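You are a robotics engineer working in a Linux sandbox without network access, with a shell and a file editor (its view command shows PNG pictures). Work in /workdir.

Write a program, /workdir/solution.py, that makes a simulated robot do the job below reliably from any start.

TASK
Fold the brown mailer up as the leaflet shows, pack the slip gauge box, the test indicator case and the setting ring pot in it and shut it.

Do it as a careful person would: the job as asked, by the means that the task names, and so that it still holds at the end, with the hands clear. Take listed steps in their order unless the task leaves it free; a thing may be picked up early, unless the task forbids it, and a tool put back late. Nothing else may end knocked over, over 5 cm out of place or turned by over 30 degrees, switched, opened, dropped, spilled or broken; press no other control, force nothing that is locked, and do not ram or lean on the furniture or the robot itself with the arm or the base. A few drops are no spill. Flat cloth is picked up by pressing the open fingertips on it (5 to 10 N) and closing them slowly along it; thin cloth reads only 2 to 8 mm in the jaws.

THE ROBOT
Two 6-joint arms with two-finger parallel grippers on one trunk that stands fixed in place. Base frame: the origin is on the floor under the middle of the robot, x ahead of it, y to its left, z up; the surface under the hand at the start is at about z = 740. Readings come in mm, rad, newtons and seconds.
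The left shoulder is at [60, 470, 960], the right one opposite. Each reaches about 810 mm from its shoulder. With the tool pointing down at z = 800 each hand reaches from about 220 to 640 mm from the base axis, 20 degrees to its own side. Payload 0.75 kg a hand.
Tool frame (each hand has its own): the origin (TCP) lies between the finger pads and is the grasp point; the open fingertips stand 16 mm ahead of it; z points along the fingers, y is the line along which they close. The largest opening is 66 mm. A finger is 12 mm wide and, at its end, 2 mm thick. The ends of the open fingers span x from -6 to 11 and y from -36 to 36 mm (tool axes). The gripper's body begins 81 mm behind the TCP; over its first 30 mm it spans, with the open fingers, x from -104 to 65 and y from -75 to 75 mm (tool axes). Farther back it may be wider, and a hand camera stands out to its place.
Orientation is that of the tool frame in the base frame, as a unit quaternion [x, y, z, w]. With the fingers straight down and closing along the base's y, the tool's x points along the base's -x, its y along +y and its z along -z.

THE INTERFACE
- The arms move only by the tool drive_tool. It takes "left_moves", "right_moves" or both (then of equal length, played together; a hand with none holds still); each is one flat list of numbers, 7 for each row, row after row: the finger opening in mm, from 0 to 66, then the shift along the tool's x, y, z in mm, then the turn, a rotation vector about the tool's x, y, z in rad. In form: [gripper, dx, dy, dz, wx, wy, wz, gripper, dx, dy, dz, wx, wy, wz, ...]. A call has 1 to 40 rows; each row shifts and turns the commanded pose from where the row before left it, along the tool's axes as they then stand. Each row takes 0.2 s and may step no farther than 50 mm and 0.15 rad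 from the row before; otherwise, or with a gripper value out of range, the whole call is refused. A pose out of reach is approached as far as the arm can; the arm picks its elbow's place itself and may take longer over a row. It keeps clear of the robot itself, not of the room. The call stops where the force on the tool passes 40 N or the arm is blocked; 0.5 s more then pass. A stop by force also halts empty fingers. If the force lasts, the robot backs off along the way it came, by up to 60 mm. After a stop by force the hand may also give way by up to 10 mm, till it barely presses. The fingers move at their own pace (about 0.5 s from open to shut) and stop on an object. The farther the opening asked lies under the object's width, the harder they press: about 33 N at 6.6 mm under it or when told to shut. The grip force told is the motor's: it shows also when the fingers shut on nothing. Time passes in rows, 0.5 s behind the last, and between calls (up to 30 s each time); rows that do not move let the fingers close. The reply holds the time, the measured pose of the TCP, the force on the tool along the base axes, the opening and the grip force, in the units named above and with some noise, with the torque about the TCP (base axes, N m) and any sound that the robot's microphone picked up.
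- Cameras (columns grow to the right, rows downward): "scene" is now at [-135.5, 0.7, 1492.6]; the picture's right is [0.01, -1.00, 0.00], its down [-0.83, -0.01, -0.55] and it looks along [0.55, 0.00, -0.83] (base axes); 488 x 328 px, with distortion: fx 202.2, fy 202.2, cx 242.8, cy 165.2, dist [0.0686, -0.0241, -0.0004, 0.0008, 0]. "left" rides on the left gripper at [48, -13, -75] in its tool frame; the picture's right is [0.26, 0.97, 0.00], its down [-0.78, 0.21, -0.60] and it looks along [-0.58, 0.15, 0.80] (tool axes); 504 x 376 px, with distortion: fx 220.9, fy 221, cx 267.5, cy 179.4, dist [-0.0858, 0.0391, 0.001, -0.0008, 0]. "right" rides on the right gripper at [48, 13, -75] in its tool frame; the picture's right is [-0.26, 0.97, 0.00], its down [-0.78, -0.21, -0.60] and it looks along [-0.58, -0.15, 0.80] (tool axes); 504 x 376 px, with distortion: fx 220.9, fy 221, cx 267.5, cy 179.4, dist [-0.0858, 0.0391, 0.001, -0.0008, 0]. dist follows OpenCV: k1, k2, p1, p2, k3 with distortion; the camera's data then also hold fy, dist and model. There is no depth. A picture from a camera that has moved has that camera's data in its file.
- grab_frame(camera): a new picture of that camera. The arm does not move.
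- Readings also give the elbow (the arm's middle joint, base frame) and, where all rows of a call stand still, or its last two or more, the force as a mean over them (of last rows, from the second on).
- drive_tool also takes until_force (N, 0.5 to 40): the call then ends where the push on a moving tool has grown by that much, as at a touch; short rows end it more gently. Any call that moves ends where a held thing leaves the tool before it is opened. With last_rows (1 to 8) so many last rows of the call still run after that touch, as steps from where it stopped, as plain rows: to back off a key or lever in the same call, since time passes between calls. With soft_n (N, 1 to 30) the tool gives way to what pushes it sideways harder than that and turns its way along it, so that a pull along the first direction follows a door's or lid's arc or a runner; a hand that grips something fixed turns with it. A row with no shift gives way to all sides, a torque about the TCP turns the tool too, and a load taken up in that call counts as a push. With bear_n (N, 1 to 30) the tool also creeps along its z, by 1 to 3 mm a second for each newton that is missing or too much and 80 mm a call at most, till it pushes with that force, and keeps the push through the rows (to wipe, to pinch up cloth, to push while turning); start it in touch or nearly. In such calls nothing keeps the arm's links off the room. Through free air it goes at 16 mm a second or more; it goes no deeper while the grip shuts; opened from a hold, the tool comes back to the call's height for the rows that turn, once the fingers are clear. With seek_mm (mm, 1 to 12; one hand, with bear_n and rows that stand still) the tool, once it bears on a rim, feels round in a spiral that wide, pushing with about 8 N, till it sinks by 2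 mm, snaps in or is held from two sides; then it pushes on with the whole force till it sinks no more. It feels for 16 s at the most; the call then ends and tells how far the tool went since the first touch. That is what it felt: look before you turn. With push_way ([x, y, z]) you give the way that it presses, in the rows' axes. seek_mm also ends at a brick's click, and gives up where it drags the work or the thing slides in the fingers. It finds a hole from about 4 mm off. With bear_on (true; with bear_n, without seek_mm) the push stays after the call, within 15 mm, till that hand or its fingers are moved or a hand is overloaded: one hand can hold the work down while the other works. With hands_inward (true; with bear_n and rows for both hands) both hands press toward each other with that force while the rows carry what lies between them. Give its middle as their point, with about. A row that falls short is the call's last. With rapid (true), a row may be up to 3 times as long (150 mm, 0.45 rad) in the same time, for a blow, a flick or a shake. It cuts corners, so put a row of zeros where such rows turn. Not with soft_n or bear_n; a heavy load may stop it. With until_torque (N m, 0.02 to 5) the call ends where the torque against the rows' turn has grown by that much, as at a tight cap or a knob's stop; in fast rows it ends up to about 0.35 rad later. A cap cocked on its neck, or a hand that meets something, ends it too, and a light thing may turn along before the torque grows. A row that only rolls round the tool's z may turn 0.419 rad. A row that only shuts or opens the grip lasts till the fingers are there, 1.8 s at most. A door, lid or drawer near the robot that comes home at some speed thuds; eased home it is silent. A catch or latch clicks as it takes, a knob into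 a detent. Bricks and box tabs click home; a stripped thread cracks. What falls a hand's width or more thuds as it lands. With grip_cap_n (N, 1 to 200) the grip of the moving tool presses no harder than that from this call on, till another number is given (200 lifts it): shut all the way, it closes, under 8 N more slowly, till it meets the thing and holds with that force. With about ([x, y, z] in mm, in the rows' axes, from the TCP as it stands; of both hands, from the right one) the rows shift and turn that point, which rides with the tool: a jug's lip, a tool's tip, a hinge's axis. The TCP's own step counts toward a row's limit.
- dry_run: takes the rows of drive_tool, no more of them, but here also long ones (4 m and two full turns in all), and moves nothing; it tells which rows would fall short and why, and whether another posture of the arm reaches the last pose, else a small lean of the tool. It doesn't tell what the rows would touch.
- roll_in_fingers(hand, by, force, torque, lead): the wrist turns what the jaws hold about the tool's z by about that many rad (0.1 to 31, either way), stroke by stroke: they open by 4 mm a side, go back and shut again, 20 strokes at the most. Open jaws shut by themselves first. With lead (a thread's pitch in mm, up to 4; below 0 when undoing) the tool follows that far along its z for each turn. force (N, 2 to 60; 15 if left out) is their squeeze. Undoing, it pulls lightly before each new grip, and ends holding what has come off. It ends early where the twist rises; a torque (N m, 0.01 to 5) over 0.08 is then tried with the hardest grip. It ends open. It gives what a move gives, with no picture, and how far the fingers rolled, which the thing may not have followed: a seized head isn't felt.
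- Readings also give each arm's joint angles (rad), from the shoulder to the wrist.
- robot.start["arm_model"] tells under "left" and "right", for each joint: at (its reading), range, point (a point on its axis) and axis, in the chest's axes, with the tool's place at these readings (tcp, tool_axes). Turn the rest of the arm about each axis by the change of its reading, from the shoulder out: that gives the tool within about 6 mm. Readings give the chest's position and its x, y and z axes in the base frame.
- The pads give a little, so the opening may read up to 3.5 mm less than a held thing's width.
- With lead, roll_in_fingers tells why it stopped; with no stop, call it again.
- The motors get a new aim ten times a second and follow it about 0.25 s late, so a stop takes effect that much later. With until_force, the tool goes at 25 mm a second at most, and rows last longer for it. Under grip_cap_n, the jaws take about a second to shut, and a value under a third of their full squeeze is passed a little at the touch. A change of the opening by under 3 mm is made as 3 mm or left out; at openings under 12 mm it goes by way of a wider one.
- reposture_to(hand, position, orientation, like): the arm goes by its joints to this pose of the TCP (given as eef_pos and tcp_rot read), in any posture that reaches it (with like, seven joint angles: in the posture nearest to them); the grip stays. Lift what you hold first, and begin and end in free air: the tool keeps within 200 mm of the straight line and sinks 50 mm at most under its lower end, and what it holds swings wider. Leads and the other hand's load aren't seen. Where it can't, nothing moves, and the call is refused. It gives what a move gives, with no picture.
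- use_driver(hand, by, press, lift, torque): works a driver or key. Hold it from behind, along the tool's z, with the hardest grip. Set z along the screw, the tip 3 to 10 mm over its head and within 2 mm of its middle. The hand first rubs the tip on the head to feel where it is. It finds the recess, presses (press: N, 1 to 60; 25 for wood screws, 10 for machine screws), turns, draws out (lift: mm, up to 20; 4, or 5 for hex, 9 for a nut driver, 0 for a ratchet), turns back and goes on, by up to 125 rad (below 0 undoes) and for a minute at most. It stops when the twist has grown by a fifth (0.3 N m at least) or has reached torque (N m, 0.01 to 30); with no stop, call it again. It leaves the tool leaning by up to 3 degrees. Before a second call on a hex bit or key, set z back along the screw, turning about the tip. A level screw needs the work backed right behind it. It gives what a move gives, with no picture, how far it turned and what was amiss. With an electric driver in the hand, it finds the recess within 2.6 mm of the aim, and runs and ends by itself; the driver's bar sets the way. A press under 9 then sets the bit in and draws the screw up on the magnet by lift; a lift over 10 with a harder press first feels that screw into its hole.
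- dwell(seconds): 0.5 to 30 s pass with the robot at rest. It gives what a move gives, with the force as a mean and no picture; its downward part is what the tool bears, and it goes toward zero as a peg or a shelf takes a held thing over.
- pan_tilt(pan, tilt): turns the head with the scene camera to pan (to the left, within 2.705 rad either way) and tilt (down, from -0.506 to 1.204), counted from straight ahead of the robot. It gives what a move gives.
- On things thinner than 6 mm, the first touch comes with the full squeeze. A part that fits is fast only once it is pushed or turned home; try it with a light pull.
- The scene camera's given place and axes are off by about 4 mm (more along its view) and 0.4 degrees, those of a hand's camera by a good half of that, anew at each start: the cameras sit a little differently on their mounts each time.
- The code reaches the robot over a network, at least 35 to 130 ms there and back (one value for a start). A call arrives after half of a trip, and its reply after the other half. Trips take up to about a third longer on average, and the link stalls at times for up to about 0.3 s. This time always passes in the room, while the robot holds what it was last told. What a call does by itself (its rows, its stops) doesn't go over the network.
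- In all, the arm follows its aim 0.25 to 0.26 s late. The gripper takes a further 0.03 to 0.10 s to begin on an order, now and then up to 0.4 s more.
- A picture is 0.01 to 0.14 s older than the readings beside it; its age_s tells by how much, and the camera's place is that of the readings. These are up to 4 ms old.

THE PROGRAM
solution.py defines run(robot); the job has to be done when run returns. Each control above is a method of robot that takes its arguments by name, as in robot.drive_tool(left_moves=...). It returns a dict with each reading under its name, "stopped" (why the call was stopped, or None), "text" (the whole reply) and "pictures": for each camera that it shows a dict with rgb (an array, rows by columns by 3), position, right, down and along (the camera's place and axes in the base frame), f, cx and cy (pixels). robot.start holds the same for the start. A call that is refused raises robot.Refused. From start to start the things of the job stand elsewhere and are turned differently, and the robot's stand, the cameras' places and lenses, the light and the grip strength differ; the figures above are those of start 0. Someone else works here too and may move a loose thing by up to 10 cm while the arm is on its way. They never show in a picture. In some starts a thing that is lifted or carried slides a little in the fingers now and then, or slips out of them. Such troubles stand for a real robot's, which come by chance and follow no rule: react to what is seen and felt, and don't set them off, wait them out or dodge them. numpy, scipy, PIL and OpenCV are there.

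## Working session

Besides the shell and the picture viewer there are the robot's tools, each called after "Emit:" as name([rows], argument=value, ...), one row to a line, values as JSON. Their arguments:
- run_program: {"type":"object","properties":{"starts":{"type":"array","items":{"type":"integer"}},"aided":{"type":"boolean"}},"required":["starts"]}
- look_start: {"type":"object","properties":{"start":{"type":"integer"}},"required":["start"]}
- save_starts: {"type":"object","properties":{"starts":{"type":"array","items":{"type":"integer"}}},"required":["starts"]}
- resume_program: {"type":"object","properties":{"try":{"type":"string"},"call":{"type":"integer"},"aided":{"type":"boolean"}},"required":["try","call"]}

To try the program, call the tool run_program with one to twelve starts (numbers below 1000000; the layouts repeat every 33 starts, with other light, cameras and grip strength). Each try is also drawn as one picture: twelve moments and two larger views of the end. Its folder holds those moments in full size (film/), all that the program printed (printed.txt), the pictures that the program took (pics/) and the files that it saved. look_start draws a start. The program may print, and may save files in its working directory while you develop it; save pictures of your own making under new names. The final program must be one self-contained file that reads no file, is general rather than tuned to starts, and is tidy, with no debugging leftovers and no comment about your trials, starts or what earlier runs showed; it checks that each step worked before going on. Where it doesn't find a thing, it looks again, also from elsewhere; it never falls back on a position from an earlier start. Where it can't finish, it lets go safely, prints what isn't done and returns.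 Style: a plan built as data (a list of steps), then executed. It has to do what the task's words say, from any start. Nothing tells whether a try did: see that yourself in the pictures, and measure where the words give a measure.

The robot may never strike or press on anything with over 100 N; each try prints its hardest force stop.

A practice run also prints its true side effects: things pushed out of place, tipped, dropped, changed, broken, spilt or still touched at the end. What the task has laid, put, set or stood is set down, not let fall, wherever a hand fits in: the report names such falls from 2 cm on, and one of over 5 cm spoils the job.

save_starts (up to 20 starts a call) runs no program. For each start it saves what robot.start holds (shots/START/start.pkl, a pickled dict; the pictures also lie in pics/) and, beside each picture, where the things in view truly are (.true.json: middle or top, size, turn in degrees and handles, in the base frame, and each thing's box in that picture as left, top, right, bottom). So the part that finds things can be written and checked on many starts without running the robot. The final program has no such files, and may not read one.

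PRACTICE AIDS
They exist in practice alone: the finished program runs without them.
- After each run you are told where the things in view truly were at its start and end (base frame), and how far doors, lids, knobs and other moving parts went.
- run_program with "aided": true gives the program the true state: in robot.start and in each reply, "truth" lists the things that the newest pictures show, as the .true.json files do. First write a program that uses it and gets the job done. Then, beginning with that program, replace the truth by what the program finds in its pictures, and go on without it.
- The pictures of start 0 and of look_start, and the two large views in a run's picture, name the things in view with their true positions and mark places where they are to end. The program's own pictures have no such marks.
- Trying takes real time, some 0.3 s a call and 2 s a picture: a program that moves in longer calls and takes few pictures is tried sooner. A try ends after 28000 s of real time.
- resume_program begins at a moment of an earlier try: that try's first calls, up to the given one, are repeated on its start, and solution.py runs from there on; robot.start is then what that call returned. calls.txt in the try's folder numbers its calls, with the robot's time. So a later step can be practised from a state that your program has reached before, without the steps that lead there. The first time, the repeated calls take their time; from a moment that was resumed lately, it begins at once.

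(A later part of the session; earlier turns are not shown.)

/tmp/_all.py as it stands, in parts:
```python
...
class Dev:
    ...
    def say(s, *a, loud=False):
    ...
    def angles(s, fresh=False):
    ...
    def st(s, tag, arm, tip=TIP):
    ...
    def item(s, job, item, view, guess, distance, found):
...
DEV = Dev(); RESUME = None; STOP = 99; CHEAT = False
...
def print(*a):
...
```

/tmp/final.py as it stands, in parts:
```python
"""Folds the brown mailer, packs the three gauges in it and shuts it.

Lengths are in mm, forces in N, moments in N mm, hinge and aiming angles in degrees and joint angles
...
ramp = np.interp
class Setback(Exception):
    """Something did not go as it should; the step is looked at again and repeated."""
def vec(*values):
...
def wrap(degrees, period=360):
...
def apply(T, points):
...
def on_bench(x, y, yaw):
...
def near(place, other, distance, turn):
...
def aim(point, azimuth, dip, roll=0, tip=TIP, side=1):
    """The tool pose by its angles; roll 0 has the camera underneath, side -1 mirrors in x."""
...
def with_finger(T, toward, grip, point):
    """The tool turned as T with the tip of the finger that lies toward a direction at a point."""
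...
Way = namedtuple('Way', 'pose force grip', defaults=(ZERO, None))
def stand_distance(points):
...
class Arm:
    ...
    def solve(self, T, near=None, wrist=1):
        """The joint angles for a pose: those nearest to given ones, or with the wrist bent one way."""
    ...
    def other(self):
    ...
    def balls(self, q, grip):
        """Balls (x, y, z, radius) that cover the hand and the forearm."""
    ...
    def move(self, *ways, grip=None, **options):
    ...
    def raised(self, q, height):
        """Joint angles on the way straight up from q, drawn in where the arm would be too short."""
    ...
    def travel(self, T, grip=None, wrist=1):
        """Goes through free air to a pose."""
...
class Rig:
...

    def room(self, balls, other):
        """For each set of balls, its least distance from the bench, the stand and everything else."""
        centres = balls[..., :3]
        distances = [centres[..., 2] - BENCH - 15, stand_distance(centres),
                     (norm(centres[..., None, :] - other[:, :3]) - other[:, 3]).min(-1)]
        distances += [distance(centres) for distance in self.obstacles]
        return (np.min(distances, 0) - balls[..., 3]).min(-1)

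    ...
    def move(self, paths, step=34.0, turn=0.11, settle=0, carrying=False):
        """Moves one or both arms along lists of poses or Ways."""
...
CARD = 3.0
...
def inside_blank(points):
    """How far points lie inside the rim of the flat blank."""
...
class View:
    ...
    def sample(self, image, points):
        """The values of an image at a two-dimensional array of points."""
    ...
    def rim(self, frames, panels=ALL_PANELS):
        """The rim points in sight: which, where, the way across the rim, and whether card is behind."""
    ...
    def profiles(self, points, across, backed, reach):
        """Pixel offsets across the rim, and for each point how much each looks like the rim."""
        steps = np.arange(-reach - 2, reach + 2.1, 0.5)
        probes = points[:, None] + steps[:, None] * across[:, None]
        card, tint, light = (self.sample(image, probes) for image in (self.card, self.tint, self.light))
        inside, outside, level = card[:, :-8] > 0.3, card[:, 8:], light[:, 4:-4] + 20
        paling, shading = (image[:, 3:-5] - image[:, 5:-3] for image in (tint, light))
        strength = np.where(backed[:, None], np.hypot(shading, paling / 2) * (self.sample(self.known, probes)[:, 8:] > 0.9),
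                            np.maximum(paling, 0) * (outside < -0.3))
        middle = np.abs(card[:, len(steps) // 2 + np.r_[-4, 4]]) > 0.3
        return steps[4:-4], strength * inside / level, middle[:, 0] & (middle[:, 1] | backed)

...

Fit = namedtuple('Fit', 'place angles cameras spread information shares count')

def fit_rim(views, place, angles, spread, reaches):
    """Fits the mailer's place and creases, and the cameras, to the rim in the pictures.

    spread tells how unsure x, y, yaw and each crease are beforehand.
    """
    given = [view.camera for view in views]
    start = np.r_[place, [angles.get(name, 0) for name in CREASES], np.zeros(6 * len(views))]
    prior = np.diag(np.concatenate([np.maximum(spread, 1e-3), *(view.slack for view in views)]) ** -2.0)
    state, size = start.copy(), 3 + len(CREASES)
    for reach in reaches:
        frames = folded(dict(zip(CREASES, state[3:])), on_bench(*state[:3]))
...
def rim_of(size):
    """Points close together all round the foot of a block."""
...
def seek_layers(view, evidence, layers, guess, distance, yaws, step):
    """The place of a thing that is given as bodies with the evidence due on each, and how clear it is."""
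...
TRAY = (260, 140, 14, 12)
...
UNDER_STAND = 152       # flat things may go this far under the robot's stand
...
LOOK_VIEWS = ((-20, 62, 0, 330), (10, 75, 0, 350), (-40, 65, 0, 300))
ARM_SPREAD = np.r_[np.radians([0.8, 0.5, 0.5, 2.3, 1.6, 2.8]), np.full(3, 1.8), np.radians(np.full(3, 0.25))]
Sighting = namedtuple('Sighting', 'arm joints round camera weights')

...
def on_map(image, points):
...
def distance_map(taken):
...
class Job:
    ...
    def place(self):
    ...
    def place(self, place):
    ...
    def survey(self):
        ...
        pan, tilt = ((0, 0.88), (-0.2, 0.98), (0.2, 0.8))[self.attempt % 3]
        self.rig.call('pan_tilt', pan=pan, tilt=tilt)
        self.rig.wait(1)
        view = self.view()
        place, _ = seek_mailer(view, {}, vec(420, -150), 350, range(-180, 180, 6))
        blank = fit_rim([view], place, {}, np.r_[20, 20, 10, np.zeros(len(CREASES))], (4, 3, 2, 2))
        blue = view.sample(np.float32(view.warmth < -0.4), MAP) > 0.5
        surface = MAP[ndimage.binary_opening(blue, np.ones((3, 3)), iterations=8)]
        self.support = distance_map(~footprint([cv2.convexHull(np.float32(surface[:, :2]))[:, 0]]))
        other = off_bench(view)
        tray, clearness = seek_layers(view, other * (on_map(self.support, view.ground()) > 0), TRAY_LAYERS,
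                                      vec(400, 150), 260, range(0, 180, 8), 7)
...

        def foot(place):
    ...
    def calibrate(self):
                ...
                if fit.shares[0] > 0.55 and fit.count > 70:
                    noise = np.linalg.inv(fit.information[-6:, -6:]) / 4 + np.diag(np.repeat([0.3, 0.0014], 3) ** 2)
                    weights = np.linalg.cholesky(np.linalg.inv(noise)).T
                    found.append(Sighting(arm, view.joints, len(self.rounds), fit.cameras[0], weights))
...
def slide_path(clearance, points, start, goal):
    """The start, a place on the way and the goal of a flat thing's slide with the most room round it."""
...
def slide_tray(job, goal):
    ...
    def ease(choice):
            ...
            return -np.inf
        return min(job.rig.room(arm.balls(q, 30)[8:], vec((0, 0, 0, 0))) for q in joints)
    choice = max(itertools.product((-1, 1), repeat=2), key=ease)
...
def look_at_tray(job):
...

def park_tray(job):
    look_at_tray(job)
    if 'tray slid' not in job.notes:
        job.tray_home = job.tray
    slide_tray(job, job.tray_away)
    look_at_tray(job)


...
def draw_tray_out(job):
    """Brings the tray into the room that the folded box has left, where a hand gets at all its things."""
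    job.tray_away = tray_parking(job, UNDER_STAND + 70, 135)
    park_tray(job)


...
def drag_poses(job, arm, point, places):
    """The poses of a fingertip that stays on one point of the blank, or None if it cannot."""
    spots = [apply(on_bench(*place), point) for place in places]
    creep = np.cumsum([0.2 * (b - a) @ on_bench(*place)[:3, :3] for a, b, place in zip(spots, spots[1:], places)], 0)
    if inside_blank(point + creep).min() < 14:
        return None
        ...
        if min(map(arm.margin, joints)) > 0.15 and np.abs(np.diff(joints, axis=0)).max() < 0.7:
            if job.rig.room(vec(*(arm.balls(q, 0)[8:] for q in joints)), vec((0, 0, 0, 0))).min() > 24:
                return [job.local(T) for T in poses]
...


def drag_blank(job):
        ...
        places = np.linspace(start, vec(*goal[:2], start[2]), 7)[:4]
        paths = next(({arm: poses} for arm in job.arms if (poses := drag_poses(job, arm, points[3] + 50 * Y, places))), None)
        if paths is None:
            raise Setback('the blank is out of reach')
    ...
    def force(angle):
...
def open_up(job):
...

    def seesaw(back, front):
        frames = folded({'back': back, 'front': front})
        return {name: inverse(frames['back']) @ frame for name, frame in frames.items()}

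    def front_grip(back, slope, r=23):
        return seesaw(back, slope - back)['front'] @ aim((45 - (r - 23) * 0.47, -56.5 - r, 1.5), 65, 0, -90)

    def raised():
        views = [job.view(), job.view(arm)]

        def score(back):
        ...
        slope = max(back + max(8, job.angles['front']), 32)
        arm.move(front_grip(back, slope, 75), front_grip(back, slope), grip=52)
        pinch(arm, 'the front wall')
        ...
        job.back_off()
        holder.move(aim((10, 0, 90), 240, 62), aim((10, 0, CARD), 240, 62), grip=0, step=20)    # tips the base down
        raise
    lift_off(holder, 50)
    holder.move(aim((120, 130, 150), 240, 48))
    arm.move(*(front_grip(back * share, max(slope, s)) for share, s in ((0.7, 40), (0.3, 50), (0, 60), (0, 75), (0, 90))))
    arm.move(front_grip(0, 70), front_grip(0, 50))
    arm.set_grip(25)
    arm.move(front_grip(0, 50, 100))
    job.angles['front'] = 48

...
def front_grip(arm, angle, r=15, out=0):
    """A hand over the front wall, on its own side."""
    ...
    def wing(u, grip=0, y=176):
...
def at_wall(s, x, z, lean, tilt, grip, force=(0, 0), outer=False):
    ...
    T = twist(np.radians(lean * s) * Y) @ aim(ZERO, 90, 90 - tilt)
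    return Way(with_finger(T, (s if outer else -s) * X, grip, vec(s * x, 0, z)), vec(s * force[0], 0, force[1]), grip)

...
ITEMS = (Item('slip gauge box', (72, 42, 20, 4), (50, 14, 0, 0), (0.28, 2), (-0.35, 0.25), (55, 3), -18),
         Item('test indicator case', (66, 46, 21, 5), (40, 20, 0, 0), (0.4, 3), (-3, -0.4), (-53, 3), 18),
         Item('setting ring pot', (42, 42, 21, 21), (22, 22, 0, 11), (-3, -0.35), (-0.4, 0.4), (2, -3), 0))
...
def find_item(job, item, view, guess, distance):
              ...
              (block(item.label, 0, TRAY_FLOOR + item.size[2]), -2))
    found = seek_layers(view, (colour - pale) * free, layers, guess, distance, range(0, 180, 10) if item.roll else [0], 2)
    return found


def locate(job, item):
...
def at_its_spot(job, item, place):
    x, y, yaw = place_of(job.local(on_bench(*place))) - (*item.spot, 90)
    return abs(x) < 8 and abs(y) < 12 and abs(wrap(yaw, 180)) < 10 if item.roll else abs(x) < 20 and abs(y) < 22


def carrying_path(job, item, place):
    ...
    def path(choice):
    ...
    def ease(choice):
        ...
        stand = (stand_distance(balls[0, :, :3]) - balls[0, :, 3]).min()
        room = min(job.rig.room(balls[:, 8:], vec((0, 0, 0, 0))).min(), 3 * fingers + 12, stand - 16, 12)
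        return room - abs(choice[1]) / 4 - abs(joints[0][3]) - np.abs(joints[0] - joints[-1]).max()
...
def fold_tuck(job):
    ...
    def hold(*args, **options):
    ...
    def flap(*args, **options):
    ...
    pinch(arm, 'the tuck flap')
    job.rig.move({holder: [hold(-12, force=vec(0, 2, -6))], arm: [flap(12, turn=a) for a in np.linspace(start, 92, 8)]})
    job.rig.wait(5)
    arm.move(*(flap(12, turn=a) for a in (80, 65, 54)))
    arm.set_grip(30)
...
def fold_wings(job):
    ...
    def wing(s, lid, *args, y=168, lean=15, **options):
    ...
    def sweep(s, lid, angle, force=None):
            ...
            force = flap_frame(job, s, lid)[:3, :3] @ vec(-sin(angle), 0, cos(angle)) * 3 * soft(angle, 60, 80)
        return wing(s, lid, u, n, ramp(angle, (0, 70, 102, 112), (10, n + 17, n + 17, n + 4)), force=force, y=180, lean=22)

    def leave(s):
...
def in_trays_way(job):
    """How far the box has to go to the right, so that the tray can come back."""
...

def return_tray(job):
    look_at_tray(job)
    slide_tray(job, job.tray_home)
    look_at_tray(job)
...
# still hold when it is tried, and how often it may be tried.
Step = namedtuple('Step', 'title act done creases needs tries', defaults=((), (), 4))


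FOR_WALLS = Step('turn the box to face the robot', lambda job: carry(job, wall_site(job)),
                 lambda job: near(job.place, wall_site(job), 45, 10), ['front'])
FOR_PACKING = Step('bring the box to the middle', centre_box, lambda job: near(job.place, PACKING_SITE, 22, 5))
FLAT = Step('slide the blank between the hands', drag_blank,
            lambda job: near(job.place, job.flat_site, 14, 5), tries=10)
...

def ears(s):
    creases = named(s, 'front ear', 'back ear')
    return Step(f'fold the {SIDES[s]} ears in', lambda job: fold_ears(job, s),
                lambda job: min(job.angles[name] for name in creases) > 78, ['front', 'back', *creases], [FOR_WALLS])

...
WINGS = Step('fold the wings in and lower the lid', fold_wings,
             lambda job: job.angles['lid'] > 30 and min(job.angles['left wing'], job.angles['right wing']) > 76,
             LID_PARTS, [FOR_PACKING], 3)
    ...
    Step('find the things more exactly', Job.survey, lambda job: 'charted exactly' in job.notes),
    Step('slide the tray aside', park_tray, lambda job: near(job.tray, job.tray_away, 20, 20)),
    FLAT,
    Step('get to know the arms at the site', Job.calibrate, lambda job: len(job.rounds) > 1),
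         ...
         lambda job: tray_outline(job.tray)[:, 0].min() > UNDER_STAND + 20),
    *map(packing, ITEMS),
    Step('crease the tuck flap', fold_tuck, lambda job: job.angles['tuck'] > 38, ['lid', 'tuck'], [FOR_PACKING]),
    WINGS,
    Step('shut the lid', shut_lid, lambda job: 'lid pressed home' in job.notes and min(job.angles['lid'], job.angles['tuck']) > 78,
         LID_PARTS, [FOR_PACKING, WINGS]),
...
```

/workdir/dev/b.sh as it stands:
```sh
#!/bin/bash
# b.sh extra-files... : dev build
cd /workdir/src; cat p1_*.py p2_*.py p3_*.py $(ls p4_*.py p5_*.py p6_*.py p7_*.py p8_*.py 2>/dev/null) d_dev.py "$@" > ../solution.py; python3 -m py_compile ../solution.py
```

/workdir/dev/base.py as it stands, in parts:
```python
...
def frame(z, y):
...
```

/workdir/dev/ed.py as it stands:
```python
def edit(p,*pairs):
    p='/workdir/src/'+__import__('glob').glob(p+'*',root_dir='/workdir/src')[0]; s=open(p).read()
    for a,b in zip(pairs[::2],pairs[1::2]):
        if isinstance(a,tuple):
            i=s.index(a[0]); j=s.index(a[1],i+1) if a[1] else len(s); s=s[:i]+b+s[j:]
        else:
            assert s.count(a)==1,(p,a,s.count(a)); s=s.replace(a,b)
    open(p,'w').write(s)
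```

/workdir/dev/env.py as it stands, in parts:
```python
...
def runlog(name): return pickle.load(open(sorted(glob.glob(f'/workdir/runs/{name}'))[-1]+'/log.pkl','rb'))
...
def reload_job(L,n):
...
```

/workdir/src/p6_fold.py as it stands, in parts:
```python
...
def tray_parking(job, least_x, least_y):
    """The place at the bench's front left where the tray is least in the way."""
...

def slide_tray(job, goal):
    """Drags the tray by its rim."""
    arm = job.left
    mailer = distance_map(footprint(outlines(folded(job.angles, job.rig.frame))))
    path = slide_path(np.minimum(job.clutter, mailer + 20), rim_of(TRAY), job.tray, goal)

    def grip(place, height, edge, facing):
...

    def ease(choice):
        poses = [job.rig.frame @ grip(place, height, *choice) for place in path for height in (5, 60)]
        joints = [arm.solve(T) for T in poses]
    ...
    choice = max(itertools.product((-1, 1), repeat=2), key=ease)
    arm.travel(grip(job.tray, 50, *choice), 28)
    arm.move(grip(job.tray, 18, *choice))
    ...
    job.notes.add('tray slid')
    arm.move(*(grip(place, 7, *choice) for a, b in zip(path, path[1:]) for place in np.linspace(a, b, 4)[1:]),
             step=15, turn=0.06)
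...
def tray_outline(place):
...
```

```bash
cd /workdir && cat > /tmp/e.py <<'E'
exec(open('/workdir/dev/ed.py').read())
edit('p1','''"""Folds the brown mailer, packs the three gauges in it and shuts it.
''','''"""Folds the brown mailer, packs the slip gauge box, the indicator case and the ring pot, and shuts it.
''')
edit('p2','''    def room(self, balls, other):
        """For each set of balls, its least distance from the bench, the stand and everything else."""''','''    def room(self, balls, other=np.zeros((1, 4))):
        """For each set of balls, its least distance from the bench, the stand, obstacles and other balls."""''')
edit('p4','''        strength = np.where(backed[:, None], np.hypot(shading, paling / 2) * (self.sample(self.known, probes)[:, 8:] > 0.9),
                            np.maximum(paling, 0) * (outside < -0.3))
''','''        on_card = np.hypot(shading, paling / 2) * (self.sample(self.known, probes)[:, 8:] > 0.9)
        strength = np.where(backed[:, None], on_card, np.maximum(paling, 0) * (outside < -0.3))
''',"'place angles cameras spread information shares count'","'place angles cameras information shares count'",
'''cameras,
               np.sqrt(np.diag(np.linalg.inv(information + prior)))[:size], information, shares, len(miss))''','''cameras, information, shares, len(miss))''')
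edit('p5','''        self.support = distance_map(~foot''','''        if len(surface) < 3000:
            raise Setback('the bench is not in sight')
        self.support = distance_map(~foot''',
'''                    noise = np.linalg.inv(fit.information[-6:, -6:]) / 4 + np.diag(np.repeat([0.3, 0.0014], 3) ** 2)
''','''                    noise = np.linalg.inv(fit.information[-6:, -6:]) / 4 + SIGHTING_NOISE
''','''Sighting = namedtuple''','''SIGHTING_NOISE = np.diag(np.repeat([0.3, 0.0014], 3) ** 2)
Sighting = namedtuple''','''ARM_SPREAD = ''','''# How unsure an arm's joint offsets and its camera's mount are, and the least error of a sighting.
ARM_SPREAD = ''')
edit('p6',"arm.balls(q, 30)[8:], vec((0, 0, 0, 0)))","arm.balls(q, 30)[8:])",", vec((0, 0, 0, 0))).min() > 24",").min() > 24",
'''    creep = np.cumsum([0.2 * (b - a) @ on_bench(*place)[:3, :3] for a, b, place in zip(spots, spots[1:], places)], 0)
    if inside_blank(point + creep).min() < 14:''','''    creeps = [0.2 * (b - a) @ on_bench(*place)[:3, :3] for a, b, place in zip(spots, spots[1:], places)]
    if inside_blank(point + np.cumsum(creeps, 0)).min() < 14:''',
'''        paths = next(({arm: poses} for arm in job.arms if (poses := drag_poses(job, arm, points[3] + 50 * Y, places))), None)
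''','''        alone = ({arm: poses} for arm in job.arms if (poses := drag_poses(job, arm, vec(0, 50, CARD), places)))
        paths = next(alone, None)
''',
'''    def front_grip(back, slope, r=23):''','''    def on_front(back, slope, r=23):''',
'arm.move(front_grip(back, slope, 75), front_grip(back, slope), grip=52)','arm.move(on_front(back, slope, 75), on_front(back, slope), grip=52)',
'''    arm.move(*(front_grip(back * share, max(slope, s)) for share, s in ((0.7, 40), (0.3, 50), (0, 60), (0, 75), (0, 90))))
''','''    arm.move(*(on_front(back * share, max(slope, least))
               for share, least in ((0.7, 40), (0.3, 50), (0, 60), (0, 75), (0, 90))))
''','arm.move(front_grip(0, 70), front_grip(0, 50))','arm.move(on_front(0, 70), on_front(0, 50))','arm.move(front_grip(0, 50, 100))','arm.move(on_front(0, 50, 100))',
'''        holder.move(aim((10, 0, 90), 240, 62), aim((10, 0, CARD), 240, 62), grip=0, step=20)    # tips the base down
''','''        # The blank may have stayed tipped onto its lid; a touch on the base lays it down again.
        holder.move(aim((10, 0, 90), 240, 62), aim((10, 0, CARD), 240, 62), grip=0, step=20)
''',
'''    def seesaw(back, front):
''','''    def seesaw(back, front):
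        """The panels' frames with the back wall held flat and the base tipped up."""
''','''    def raised():
''','''    def raised():
        """How far the base is seen to be tipped up."""
''',
'''    return Way(with_finger(T, (s if outer else -s) * X, grip, vec(s * x, 0, z)), vec(s * force[0], 0, force[1]), grip)''',
'''    T = with_finger(T, (s if outer else -s) * X, grip, vec(s * x, 0, z))
    return Way(T, vec(s * force[0], 0, force[1]), grip)''')
edit('p7','''    found = seek_layers(view, (colour - pale) * free, layers, guess, distance, range(0, 180, 10) if item.roll else [0], 2)
    DEV.item(job, item, view, guess, distance, found)  #dev
    return found
''','''    yaws = range(0, 180, 10) if item.roll else [0]
    DEV.item(job, item, view, guess, distance, seek_layers(view, (colour - pale) * free, layers, guess, distance, yaws, 2))  #dev
    return seek_layers(view, (colour - pale) * free, layers, guess, distance, yaws, 2)
''',"job.rig.room(balls[:, 8:], vec((0, 0, 0, 0))).min()","job.rig.room(balls[:, 8:]).min()",
'''    job.rig.move({holder: [hold(-12, force=vec(0, 2, -6))], arm: [flap(12, turn=a) for a in np.linspace(start, 92, 8)]})
''','''    job.rig.move({holder: [hold(-12, force=vec(0, 2, -6))],
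                  arm: [flap(12, turn=a) for a in np.linspace(start, 92, 8)]})
''','''        return wing(s, lid, u, n, ramp(angle, (0, 70, 102, 112), (10, n + 17, n + 17, n + 4)), force=force, y=180, lean=22)
''','''        grip = ramp(angle, (0, 70, 102, 112), (10, n + 17, n + 17, n + 4))
        return wing(s, lid, u, n, grip, force=force, y=180, lean=22)
''','''    return abs(x) < 8 and abs(y) < 12 and abs(wrap(yaw, 180)) < 10 if item.roll else abs(x) < 20 and abs(y) < 22
''','''    if not item.roll:
        return abs(x) < 20 and abs(y) < 22
    return abs(x) < 8 and abs(y) < 12 and abs(wrap(yaw, 180)) < 10
''')
edit('p8','''                lambda job: min(job.angles[name] for name in creases) > 78, ['front', 'back', *creases], [FOR_WALLS])''',
'''                lambda job: least(job, *creases) > 78, ['front', 'back', *creases], [FOR_WALLS])''',
'''def ears(s):''','''def least(job, *creases):
    return min(job.angles[name] for name in creases)


def ears(s):''',"min(job.angles['left wing'], job.angles['right wing']) > 76","least(job, 'left wing', 'right wing') > 76",
"min(job.angles['lid'], job.angles['tuck']) > 78","least(job, 'lid', 'tuck') > 78",
'''defaults=((), (), 4))


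FOR_WALLS''','''defaults=((), (), 4))
FOR_WALLS''')
E
python3 /tmp/e.py; python3 dev/final.py; dev/b.sh; cat > /tmp/q.py <<'E'
exec(open('/workdir/dev/env.py').read())
import collections; C=collections.Counter(); other=collections.Counter()
for d in sorted(glob.glob('/workdir/runs/07[6-9]_*')+glob.glob('/workdir/runs/08[03]_*')):
    L=pickle.load(open(d+'/log.pkl','rb')); S=L['snaps']+[(9999,'',0)]
    for (a,t,_),(b,*_) in zip(S,S[1:]):
        h=[l for n,_,_,r,*_ in L['log'] if a<n<=b for l in r['text'].splitlines() if 'heard' in l]
        if t.startswith('roll'):
            c=sum(x.count('click') for x in h); C[c]+=1
            if c!=2: print(d.split('/')[-1],a,t,h)
        else:
            for x in h: other[t,x[:40]]+=1
print(C,other)
E
python3 /tmp/q.py; python3 dev/fk.py 6 3 20 2>&1 | cut -c1-200
```

```text
2067 lines; DEV 0 widths [126, 21, 4, 0]
Counter({2: 91}) Counter()
6 t 770 leaf [ 645. -140.  -16.] tray [362.7  21.7 176. ] [334. 270. 270.] drags 3 {'back wall up:bench': -3, 'ings in and :stand': 3, 'he tray back:stand': -13}
3 t 748 leaf [ 685. -185.  -10.] tray [449.   12.3 176. ] [322. 324. 180.] drags 3 {'back wall up:bench': -5, 'ings in and :stand': 3}
20 t 732 leaf [895. -65.  -2.] tray [432.7 147.7  59. ] [388. 360.   0.] drags 2 {'back wall up:bench': -3, 'ings in and :stand': 3}
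```

```bash
cd /workdir && cat > /tmp/q.py <<'E'
exec(open('/workdir/dev/env.py').read())
L=runlog('083_start72'); job=reload_job(L,456); arm=job.left
src=open('/workdir/src/p6_fold.py').read(); src=src[src.index('def slide_tray'):src.index('    arm.travel(grip(job.tray, 50')]
src+='''    print(*path)
    for c in itertools.product((-1,1),repeat=2):
        P=[place for a,b in zip(path,path[1:]) for place in np.linspace(a,b,4)]
        Q=[arm.solve(job.rig.frame@grip(p,7,*c)) for p in P]
        print(c,'*'*(c==choice),np.round(ease(c)),[None if q is None else (round(q[5],1),round((stand_distance(arm.balls(q,5)[:,:3])-arm.balls(q,5)[:,3]).min())) for q in Q])
    print('clutter',[round(on_map(job.clutter,apply(on_bench(*p),rim_of(TRAY))).min()) for p in P],'edge',[round(tray_outline(p)[:,0].min()) for p in P])
'''
exec(src); np.set_printoptions(legacy='1.25')
away=tray_parking(job,UNDER_STAND+70,135); slide_tray(job,away)
job.angles.update(lid=90,tuck=90); job.place=vec(394,job.place[1]-in_trays_way(job)-10,-90); job.tray=away; slide_tray(job,job.tray_home)
E
python3 /tmp/q.py
```

```text
[277.7 334.7 180. ] [331.8 322.7 234.7] [334. 270. 270.]
(-1, -1)  14.0 [(-2.8, 15), (-2.5, 15), (-2.1, 22), (-1.7, 32), (-1.7, 32), (-1.4, 23), (-1.1, 18), (-0.8, 17)]
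(-1, 1)  17.0 [(0.3, 41), (0.6, 39), (1.0, 44), (1.4, 41), (1.4, 41), (1.7, 29), (2.0, 21), (2.3, 17)]
(1, -1)  14.0 [(-2.4, 15), (-2.1, 50), (-1.9, 94), (-1.7, 142), (-1.7, 142), (-1.5, 148), (-1.2, 151), (-1.0, 154)]
(1, 1) * 41.0 [(0.7, 41), (1.0, 82), (1.2, 125), (1.5, 153), (1.5, 153), (1.7, 154), (1.9, 154), (2.1, 154)]
clutter [41, 34, 54, 54, 54, 49, 46, 44] edge [148, 154, 172, 204, 204, 220, 241, 264]
[334. 270. 270.] [275.7 -11.  246.3] [362.7  17.  174.5]
(-1, -1)  -26.0 [(-0.8, 17), (-0.7, -1), (-0.7, -17), (-0.7, -24), (-0.7, -24), (-1.3, 15), (-1.8, 45), (-2.3, 95)]
(-1, 1) * -24.0 [(2.3, 17), (2.4, 1), (2.4, -13), (2.4, -23), (2.4, -23), (1.9, 32), (1.3, 77), (0.8, 132)]
(1, -1)  -inf [(-1.0, 154), (-0.9, 133), (-0.9, 112), (-0.9, 91), (-0.9, 91), (-1.3, 95), (-1.8, 85), (-2.2, 82)]
(1, 1)  -inf [(2.1, 154), (2.2, 135), (2.2, 116), (2.2, 97), (2.2, 97), (1.8, 124), (1.4, 93), (1.0, 114)]
clutter [44, 49, 53, 86, 86, 71, 34, 58] edge [264, 229, 196, 163, 163, 167, 192, 228]
```

```bash
cd /workdir && cat > /tmp/e.py <<'E'
exec(open('/workdir/dev/ed.py').read())
edit('p6','''    """Drags the tray by its rim."""''','''    """Drags the tray by its rim toward a goal, as far as one grip allows."""''',
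'''    path = slide_path(np.minimum(job.clutter, mailer + 20), rim_of(TRAY), job.tray, goal)
''','''    start, middle, goal = slide_path(np.minimum(job.clutter, mailer + 20), rim_of(TRAY), job.tray, goal)
    places = np.vstack([np.linspace(start, middle, 4)[1:], np.linspace(middle, goal, 4)[1:]])
''',('''    def ease(choice):
        poses = [job.rig.frame @ grip''','''    arm.travel(grip(job.tray, 50'''),'''    def ease(option):
        count, *choice = option
        joints = [arm.solve(job.rig.frame @ grip(place, height, *choice))
                  for place in (start, *places[:count]) for height in (5, 60)]
        if min(map(arm.margin, joints)) < 0.05 or np.abs(np.diff(joints, axis=0)).max() > 2.5:
            return -np.inf
        room = job.rig.room(vec(*(arm.balls(q, 30)[8:] for q in joints))).min()
        return 2 * count + min(room, 4) + room / 100
    count, *choice = max(itertools.product(range(len(places), 0, -1), (-1, 1), (-1, 1)), key=ease)
    DEV.say('tray grip', count, choice, '%.1f' % ease((count, *choice)), loud=True)  #dev
''',('''    arm.move(*(grip(place, 7''','''    DEV.st('slid\''''),'''    arm.move(*(grip(place, 7, *choice) for place in places[:count]), step=15, turn=0.06)
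    job.tray = places[count - 1]
''')
edit('p8','''near(job.tray, job.tray_home, 20, 10))''','''near(job.tray, job.tray_home, 20, 10), tries=5)''')
E
python3 /tmp/e.py; dev/b.sh; (python3 dev/fk.py -v $(seq 0 2 32) > /tmp/a.txt 2>&1 & python3 dev/fk.py -v $(seq 1 2 31) > /tmp/b.txt 2>&1; wait); cat /tmp/a.txt /tmp/b.txt | python3 -c "
import sys,re
o=''
for l in sys.stdin:
    if l[0]!=' ': o+='\n'+l.split()[0]+' '+re.sub(r\"'back wall up:bench': -?\d+,? ?|'ings in and :stand': 3\",'',l[l.find('{'):].strip())
    elif 'tray grip' in l: o+=' | '+l.split('grip')[1].strip()
    elif '!!' in l and 'is folded' not in l or 'Trace' in l or 'JUMP' in l: o+=' '+l.strip()[:80]
print(o)"
```

```text
0 {} | 6 [-1, 1] 16.6 | 6 [-1, 1] 16.6
2 {} | 6 [-1, 1] 16.6 | 6 [-1, 1] 16.6
4 {} | 6 [-1, 1] 16.6 | 6 [-1, 1] 16.6
6 {, 'he tray back:stand': -17} | 6 [-1, 1] 16.4 | 6 [1, 1] 16.4 | 3 [1, 1] 10.3 | 6 [-1, 1] -6.5
8 {} | 6 [-1, 1] 16.6 | 6 [-1, 1] 16.6
10 {} | 6 [-1, 1] 16.6 | 6 [1, -1] 16.6
12 {} | 6 [1, -1] 16.6 | 6 [1, -1] 16.6
14 {} | 6 [-1, 1] 16.6 | 6 [-1, 1] 16.6
16 {} | 6 [1, -1] 16.6 | 6 [1, -1] 16.6
18 {} | 6 [1, -1] 16.6 | 6 [1, -1] 16.6
20 {} | 6 [-1, -1] 16.6 | 6 [-1, -1] 16.6
22 {} | 6 [1, -1] 16.6 | 6 [1, -1] 16.6
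24 {} | 6 [-1, -1] 16.6 | 6 [1, -1] 16.6
26 {} | 6 [-1, 1] 16.6 | 6 [-1, 1] 16.6
28 {} | 6 [-1, -1] 16.6 | 6 [-1, -1] 16.6
30 {} | 6 [-1, -1] 16.6 | 6 [1, -1] 16.6
32 {} | 6 [-1, 1] 16.6 | 6 [-1, 1] 16.6
1 {'blank betwee:arms': -4, } | 6 [-1, 1] 16.6 | 6 [-1, 1] 16.6
3 {} | 6 [-1, 1] 16.6 | 6 [-1, 1] 16.6
5 {'blank betwee:arms': -5, } | 6 [1, -1] 16.6 | 6 [1, -1] 16.6
7 {} | 6 [1, 1] 16.6 | 6 [-1, 1] 16.4
9 {} | 6 [-1, 1] 16.6 | 6 [-1, 1] 16.6
11 {} | 6 [1, -1] 16.6 | 6 [1, -1] 16.6
13 {} | 6 [1, 1] 16.6 | 6 [-1, 1] 16.6
15 {} | 6 [-1, 1] 16.6 | 6 [-1, 1] 16.6
17 {} | 6 [-1, -1] 16.6 | 6 [1, -1] 16.6
19 {} | 6 [-1, 1] 16.6 | 6 [-1, 1] 16.6
21 {} | 6 [1, -1] 16.6 | 6 [1, -1] 16.6
23 {} | 6 [-1, 1] 16.6 | 6 [-1, 1] 16.6
25 {'blank betwee:arms': -17, } | 6 [-1, 1] 16.6 | 6 [-1, 1] 16.6
27 {} | 6 [1, -1] 16.6 | 6 [1, -1] 16.6
29 {} | 6 [-1, 1] 16.6 | 6 [-1, 1] 16.6
31 {} | 6 [1, -1] 16.6 | 6 [1, -1] 16.6
```

```bash
cd /workdir && cat > /tmp/e.py <<'E'
exec(open('/workdir/dev/ed.py').read())
edit('p6','''def park_tray(job):
    look_at_tray(job)
    if 'tray slid' not in job.notes:
        job.tray_home = job.tray
    slide_tray(job, job.tray_away)
''','''def move_tray(job, goal):
    look_at_tray(job)
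    if 'tray slid' not in job.notes:
        job.tray_home = job.tray
    slide_tray(job, goal)
''','''    job.tray_away = tray_parking(job, UNDER_STAND + 70, 135)
    park_tray(job)
''','''    move_tray(job, tray_parking(job, UNDER_STAND + 70, 135))
''')
edit('p7',('''

def return_tray(job):''',None),'')
edit('p8','''    Step('slide the tray aside', park_tray, lambda job: near(job.tray, job.tray_away, 20, 20)),
''','''    TRAY_ASIDE,
''','''FLAT = Step(''','''TRAY_ASIDE = Step('slide the tray aside', lambda job: move_tray(job, job.tray_away),
                  lambda job: near(job.tray, job.tray_away, 20, 20))
FLAT = Step(''','''    *map(packing, ITEMS),
''','''    *map(packing, ITEMS),
    TRAY_ASIDE,
''','''return_tray, lambda job: near(job.tray, job.tray_home, 20, 10), tries=5)''','''lambda job: move_tray(job, job.tray_home),
         lambda job: near(job.tray, job.tray_home, 20, 10))''')
E
python3 /tmp/e.py; dev/b.sh; python3 dev/fk.py -v 6 2>&1 | grep -i "tray\|!!" | cut -c1-200; python3 dev/final.py; tail -c 300 src/p7_pack.py; rm -rf /tmp/src_084; cp -r src /tmp/src_084
```

```text
6 t 796 leaf [ 645. -140.  -16.] tray [362.7  21.7 176. ] [280. 324. 180.] drags 3 {'back wall up:bench': -3, 'ings in and :stand': 3}
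     14 == slide the tray aside  t=29
     16 tray grip 6 [-1, 1] 16.4
     212 == draw the tray out from under the stand  t=448
     214 tray grip 6 [1, 1] 16.4
     276 == slide the tray aside  t=570
     278 tray grip 6 [1, 1] 16.4
     360 == clear the tray's place  t=751
     367 == slide the tray back  t=766
     369 tray grip 6 [-1, 1] 16.4
     380 !! The mailer is folded, packed and shut.
2066 lines; DEV 0 widths [125, 21, 4, 0]
s to go to the right, so that the tray can come back."""
    box = apply(job.rig.frame, block((200, 116, 0, 0)))
    return box[:, 1].max() + 35 - tray_outline(job.tray_home)[:, 1].min()


def clear_tray_home(job):
    shift_box(job, vec(PACKING_SITE[0], job.place[1] - in_trays_way(job) - 10, -90))
```

```bash
cd /workdir; ls; dev/b.sh; wc -l solution.py; ls -d /workdir/*/ | head -50
```

```text
__pycache__
dev
pics
runs
shots
solution.py
src
start0
2241 solution.py
/workdir/__pycache__/
/workdir/dev/
/workdir/pics/
/workdir/runs/
/workdir/shots/
/workdir/src/
/workdir/start0/
```

Emit:
run_program(starts=[100,101,102,103,104,105,106,107,108,109,110], aided=false)

```text
start 100: the program ran to its end; ended at 1181 s after 644 calls; force stops 0; side effects: none; picture: runs/084_start100/film.png
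truly, at the start (base frame, mm): brown mailer middle [305.0, -253.0, 741.0], turned -70.0 degrees; slip gauge box middle [523.0, 75.0, 754.0], turned -94.0 degrees; brown mailer inside top [308.0, -252.0, 743.0], turned -70.0 degrees; test indicator case middle [444.0, 86.0, 754.0], turned -103.0 degrees; setting ring pot middle [367.0, 97.0, 754.0], turned -98.0 degrees; brown mailer back wall middle [383.0, -225.0, 741.0], turned to -0.0 degrees (shut 90.0, open 0.0); brown mailer right back ear middle [423.0, -337.0, 741.0], turned to 0.0 degrees (shut 90.0, open 0.0); brown mailer lid middle [459.0, -197.0, 741.0], turned to -0.0 degrees (shut 90.0, open 0.0); brown mailer right outer wall middle [348.0, -371.0, 741.0], turned to -0.0 degrees (shut 90.0, open 0.0); brown mailer right lid wing middle [497.0, -296.0, 741.0], turned to 0.0 degrees (shut 90.0, open 0.0); brown mailer right wall top middle [358.0, -399.0, 741.0], turned to 0.0 degrees (shut 90.0, open 0.0); brown mailer right inner wall middle [368.0, -426.0, 741.0], turned to 0.0 degrees (shut 90.0, open 0.0); brown mailer front wall middle [227.0, -282.0, 741.0], turned to 0.0 degrees (shut 90.0, open 0.0); brown mailer left back ear middle [340.0, -113.0, 741.0], turned to 0.0 degrees (shut 90.0, open 0.0); brown mailer right front ear middle [269.0, -394.0, 741.0], turned to -0.0 degrees (shut 90.0, open 0.0); brown mailer tuck flap middle [532.0, -170.0, 741.0], turned to -0.0 degrees (shut 90.0, open 0.0)
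truly, at the end (base frame, mm): brown mailer left wall top middle [390.0, -44.0, 795.0], turned to 79.7 degrees (shut 90.0, open 0.0); brown mailer right wall top middle [389.0, -234.0, 795.0], turned to 79.9 degrees (shut 90.0, open 0.0); brown mailer left lid wing middle [390.0, -52.0, 773.0], turned to 88.8 degrees (shut 90.0, open 0.0); brown mailer left outer wall middle [390.0, -40.0, 768.0], turned to 89.6 degrees (shut 90.0, open 0.0); brown mailer left inner wall middle [390.0, -48.0, 770.0], turned to 99.4 degrees (shut 90.0, open 0.0); brown mailer right lid wing middle [389.0, -226.0, 773.0], turned to 88.8 degrees (shut 90.0, open 0.0); brown mailer right inner wall middle [389.0, -230.0, 770.0], turned to 99.2 degrees (shut 90.0, open 0.0); brown mailer right outer wall middle [389.0, -237.0, 768.0], turned to 89.6 degrees (shut 90.0, open 0.0); brown mailer lid middle [390.0, -139.0, 792.0], turned to 91.5 degrees (shut 90.0, open 0.0); brown mailer front wall middle [333.0, -139.0, 768.0], turned to 89.4 degrees (shut 90.0, open 0.0); brown mailer tuck flap middle [336.0, -139.0, 767.0], turned to 88.0 degrees (shut 90.0, open 0.0); outgoing tray middle [445.0, 88.0, 747.0], turned -99.0 degrees; brown mailer back wall middle [446.0, -139.0, 768.0], turned to 90.9 degrees (shut 90.0, open 0.0); red banana plug middle [502.0, 195.0, 746.0], turned -90.0 degrees; red banana plug middle [502.0, 235.0, 746.0], turned -90.0 degrees; yellow banana plug middle [502.0, 280.0, 746.0], turned -90.0 degrees
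truly, parts that move: brown mailer back wall turns from 90 (shut) to 0 (open) degrees: -0 at the start, -0 to 160.9 on the way, 90.9 at the end; brown mailer right back ear turns from 90 (shut) to 0 (open) degrees: 0 at the start, -40.9 to 154.5 on the way, 89.5 at the end; brown mailer lid turns from 90 (shut) to 0 (open) degrees: -0 at the start, -0.3 to 91.5 on the way, 91.5 at the end; brown mailer right outer wall turns from 90 (shut) to 0 (open) degrees: -0 at the start, -0.1 to 90.5 on the way, 89.6 at the end; brown mailer right lid wing turns from 90 (shut) to 0 (open) degrees: 0 at the start, -0.4 to 116.7 on the way, 88.8 at the end; brown mailer right wall top turns from 90 (shut) to 0 (open) degrees: 0 at the start, -0.1 to 98.5 on the way, 79.9 at the end; brown mailer right inner wall turns from 90 (shut) to 0 (open) degrees: 0 at the start, 0 to 110.1 on the way, 99.2 at the end; brown mailer front wall turns from 90 (shut) to 0 (open) degrees: 0 at the start, 0 to 91.3 on the way, 89.4 at the end

start 101: the program ran to its end; ended at 1028 s after 586 calls; force stops 0; side effects: none; picture: runs/084_start101/film.png
truly, at the start (base frame, mm): brown mailer middle [398.0, -346.0, 741.0], turned -82.0 degrees; slip gauge box middle [577.0, 41.0, 754.0], turned -98.0 degrees; brown mailer inside top [402.0, -345.0, 743.0], turned -82.0 degrees; test indicator case middle [499.0, 58.0, 754.0], turned -107.0 degrees; setting ring pot middle [422.0, 75.0, 754.0], turned -102.0 degrees; brown mailer right outer wall middle [415.0, -470.0, 741.0], turned to -0.0 degrees (shut 90.0, open 0.0); brown mailer right wall top middle [419.0, -499.0, 741.0], turned to 0.0 degrees (shut 90.0, open 0.0); brown mailer right back ear middle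 [495.0, -453.0, 741.0], turned to 0.0 degrees (shut 90.0, open 0.0); brown mailer right front ear middle [333.0, -476.0, 741.0], turned to -0.0 degrees (shut 90.0, open 0.0); brown mailer right inner wall middle [423.0, -528.0, 741.0], turned to 0.0 degrees (shut 90.0, open 0.0); brown mailer back wall middle [480.0, -335.0, 741.0], turned to -0.0 degrees (shut 90.0, open 0.0); outgoing tray middle [499.0, 58.0, 747.0], turned -102.0 degrees; brown mailer front wall middle [316.0, -357.0, 741.0], turned to 0.0 degrees (shut 90.0, open 0.0); brown mailer right lid wing middle [577.0, -428.0, 741.0], turned to 0.0 degrees (shut 90.0, open 0.0); brown mailer lid middle [561.0, -323.0, 741.0], turned to -0.0 degrees (shut 90.0, open 0.0); brown mailer left inner wall middle [373.0, -164.0, 741.0], turned to 0.0 degrees (shut 90.0, open 0.0)
truly, at the end (base frame, mm): brown mailer left wall top middle [390.0, -80.0, 795.0], turned to 80.2 degrees (shut 90.0, open 0.0); brown mailer right wall top middle [389.0, -271.0, 795.0], turned to 79.7 degrees (shut 90.0, open 0.0); brown mailer left lid wing middle [390.0, -88.0, 773.0], turned to 88.8 degrees (shut 90.0, open 0.0); brown mailer left outer wall middle [390.0, -77.0, 768.0], turned to 89.6 degrees (shut 90.0, open 0.0); brown mailer left inner wall middle [390.0, -84.0, 770.0], turned to 98.9 degrees (shut 90.0, open 0.0); brown mailer right lid wing middle [390.0, -263.0, 773.0], turned to 88.8 degrees (shut 90.0, open 0.0); brown mailer right inner wall middle [389.0, -267.0, 770.0], turned to 99.4 degrees (shut 90.0, open 0.0); brown mailer right outer wall middle [389.0, -274.0, 768.0], turned to 89.6 degrees (shut 90.0, open 0.0); brown mailer lid middle [390.0, -175.0, 792.0], turned to 91.4 degrees (shut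 90.0, open 0.0); brown mailer front wall middle [333.0, -175.0, 768.0], turned to 89.4 degrees (shut 90.0, open 0.0); brown mailer tuck flap middle [336.0, -175.0, 767.0], turned to 88.1 degrees (shut 90.0, open 0.0); brown mailer back wall middle [446.0, -175.0, 768.0], turned to 90.9 degrees (shut 90.0, open 0.0); outgoing tray middle [494.0, 63.0, 747.0], turned -103.0 degrees; red banana plug middle [552.0, 195.0, 746.0], turned -90.0 degrees; red banana plug middle [552.0, 235.0, 746.0], turned -90.0 degrees; black banana plug middle [552.0, -575.0, 746.0], turned -90.0 degrees
truly, parts that move: brown mailer right outer wall turns from 90 (shut) to 0 (open) degrees: -0 at the start, -0 to 90.5 on the way, 89.6 at the end; brown mailer right wall top turns from 90 (shut) to 0 (open) degrees: 0 at the start, -0.6 to 98.1 on the way, 79.7 at the end; brown mailer right back ear turns from 90 (shut) to 0 (open) degrees: 0 at the start, -40.8 to 149.6 on the way, 89.5 at the end; brown mailer right front ear turns from 90 (shut) to 0 (open) degrees: -0 at the start, -0 to 153.5 on the way, 89.5 at the end; brown mailer right inner wall turns from 90 (shut) to 0 (open) degrees: 0 at the start, -0.4 to 110.1 on the way, 99.4 at the end; brown mailer back wall turns from 90 (shut) to 0 (open) degrees: -0 at the start, -0 to 160.9 on the way, 90.9 at the end; brown mailer front wall turns from 90 (shut) to 0 (open) degrees: 0 at the start, 0 to 90.7 on the way, 89.4 at the end; brown mailer right lid wing turns from 90 (shut) to 0 (open) degrees: 0 at the start, -1.2 to 116 on the way, 88.8 at the end

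start 102: the program ran to its end; ended at 1058 s after 571 calls; force stops 0; side effects: none; picture: runs/084_start102/film.png
truly, at the start (base frame, mm): brown mailer middle [360.0, -369.0, 741.0], turned -96.0 degrees; slip gauge box middle [526.0, 2.0, 754.0], turned -90.0 degrees; brown mailer inside top [364.0, -369.0, 743.0], turned -96.0 degrees; test indicator case middle [446.0, 7.0, 754.0], turned -99.0 degrees; setting ring pot middle [369.0, 13.0, 754.0], turned -94.0 degrees; outgoing tray middle [446.0, 7.0, 747.0], turned -94.0 degrees; brown mailer left inner wall middle [378.0, -185.0, 741.0], turned to 0.0 degrees (shut 90.0, open 0.0); brown mailer left wall top middle [375.0, -214.0, 741.0], turned to 0.0 degrees (shut 90.0, open 0.0); brown mailer left front ear middle [290.0, -241.0, 741.0], turned to -0.0 degrees (shut 90.0, open 0.0); brown mailer front wall middle [278.0, -360.0, 741.0], turned to 0.0 degrees (shut 90.0, open 0.0); brown mailer left outer wall middle [372.0, -244.0, 741.0], turned to -0.0 degrees (shut 90.0, open 0.0); brown mailer back wall middle [443.0, -377.0, 741.0], turned to -0.0 degrees (shut 90.0, open 0.0); brown mailer right front ear middle [267.0, -480.0, 741.0], turned to -0.0 degrees (shut 90.0, open 0.0); brown mailer right outer wall middle [348.0, -493.0, 741.0], turned to -0.0 degrees (shut 90.0, open 0.0); red banana plug middle [502.0, 145.0, 746.0], turned -90.0 degrees; brown mailer left back ear middle [453.0, -258.0, 741.0], turned to 0.0 degrees (shut 90.0, open 0.0)
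truly, at the end (base frame, mm): brown mailer left wall top middle [373.0, -119.0, 795.0], turned to 79.8 degrees (shut 90.0, open 0.0); brown mailer right wall top middle [385.0, -309.0, 795.0], turned to 80.0 degrees (shut 90.0, open 0.0); brown mailer left lid wing middle [373.0, -127.0, 773.0], turned to 88.8 degrees (shut 90.0, open 0.0); brown mailer left outer wall middle [373.0, -115.0, 768.0], turned to 89.6 degrees (shut 90.0, open 0.0); brown mailer left inner wall middle [373.0, -123.0, 770.0], turned to 99.3 degrees (shut 90.0, open 0.0); brown mailer right lid wing middle [384.0, -301.0, 773.0], turned to 88.8 degrees (shut 90.0, open 0.0); brown mailer right inner wall middle [384.0, -305.0, 770.0], turned to 99.1 degrees (shut 90.0, open 0.0); brown mailer right outer wall middle [385.0, -312.0, 768.0], turned to 89.6 degrees (shut 90.0, open 0.0); brown mailer lid middle [379.0, -214.0, 792.0], turned to 91.1 degrees (shut 90.0, open 0.0); brown mailer front wall middle [322.0, -217.0, 768.0], turned to 89.2 degrees (shut 90.0, open 0.0); brown mailer tuck flap middle [325.0, -217.0, 767.0], turned to 88.4 degrees (shut 90.0, open 0.0); outgoing tray middle [442.0, 10.0, 747.0], turned -95.0 degrees; brown mailer back wall middle [435.0, -210.0, 768.0], turned to 91.3 degrees (shut 90.0, open 0.0); red banana plug middle [502.0, 145.0, 746.0], turned -90.0 degrees; red banana plug middle [502.0, 185.0, 746.0], turned -90.0 degrees; yellow banana plug middle [502.0, 230.0, 746.0], turned -90.0 degrees
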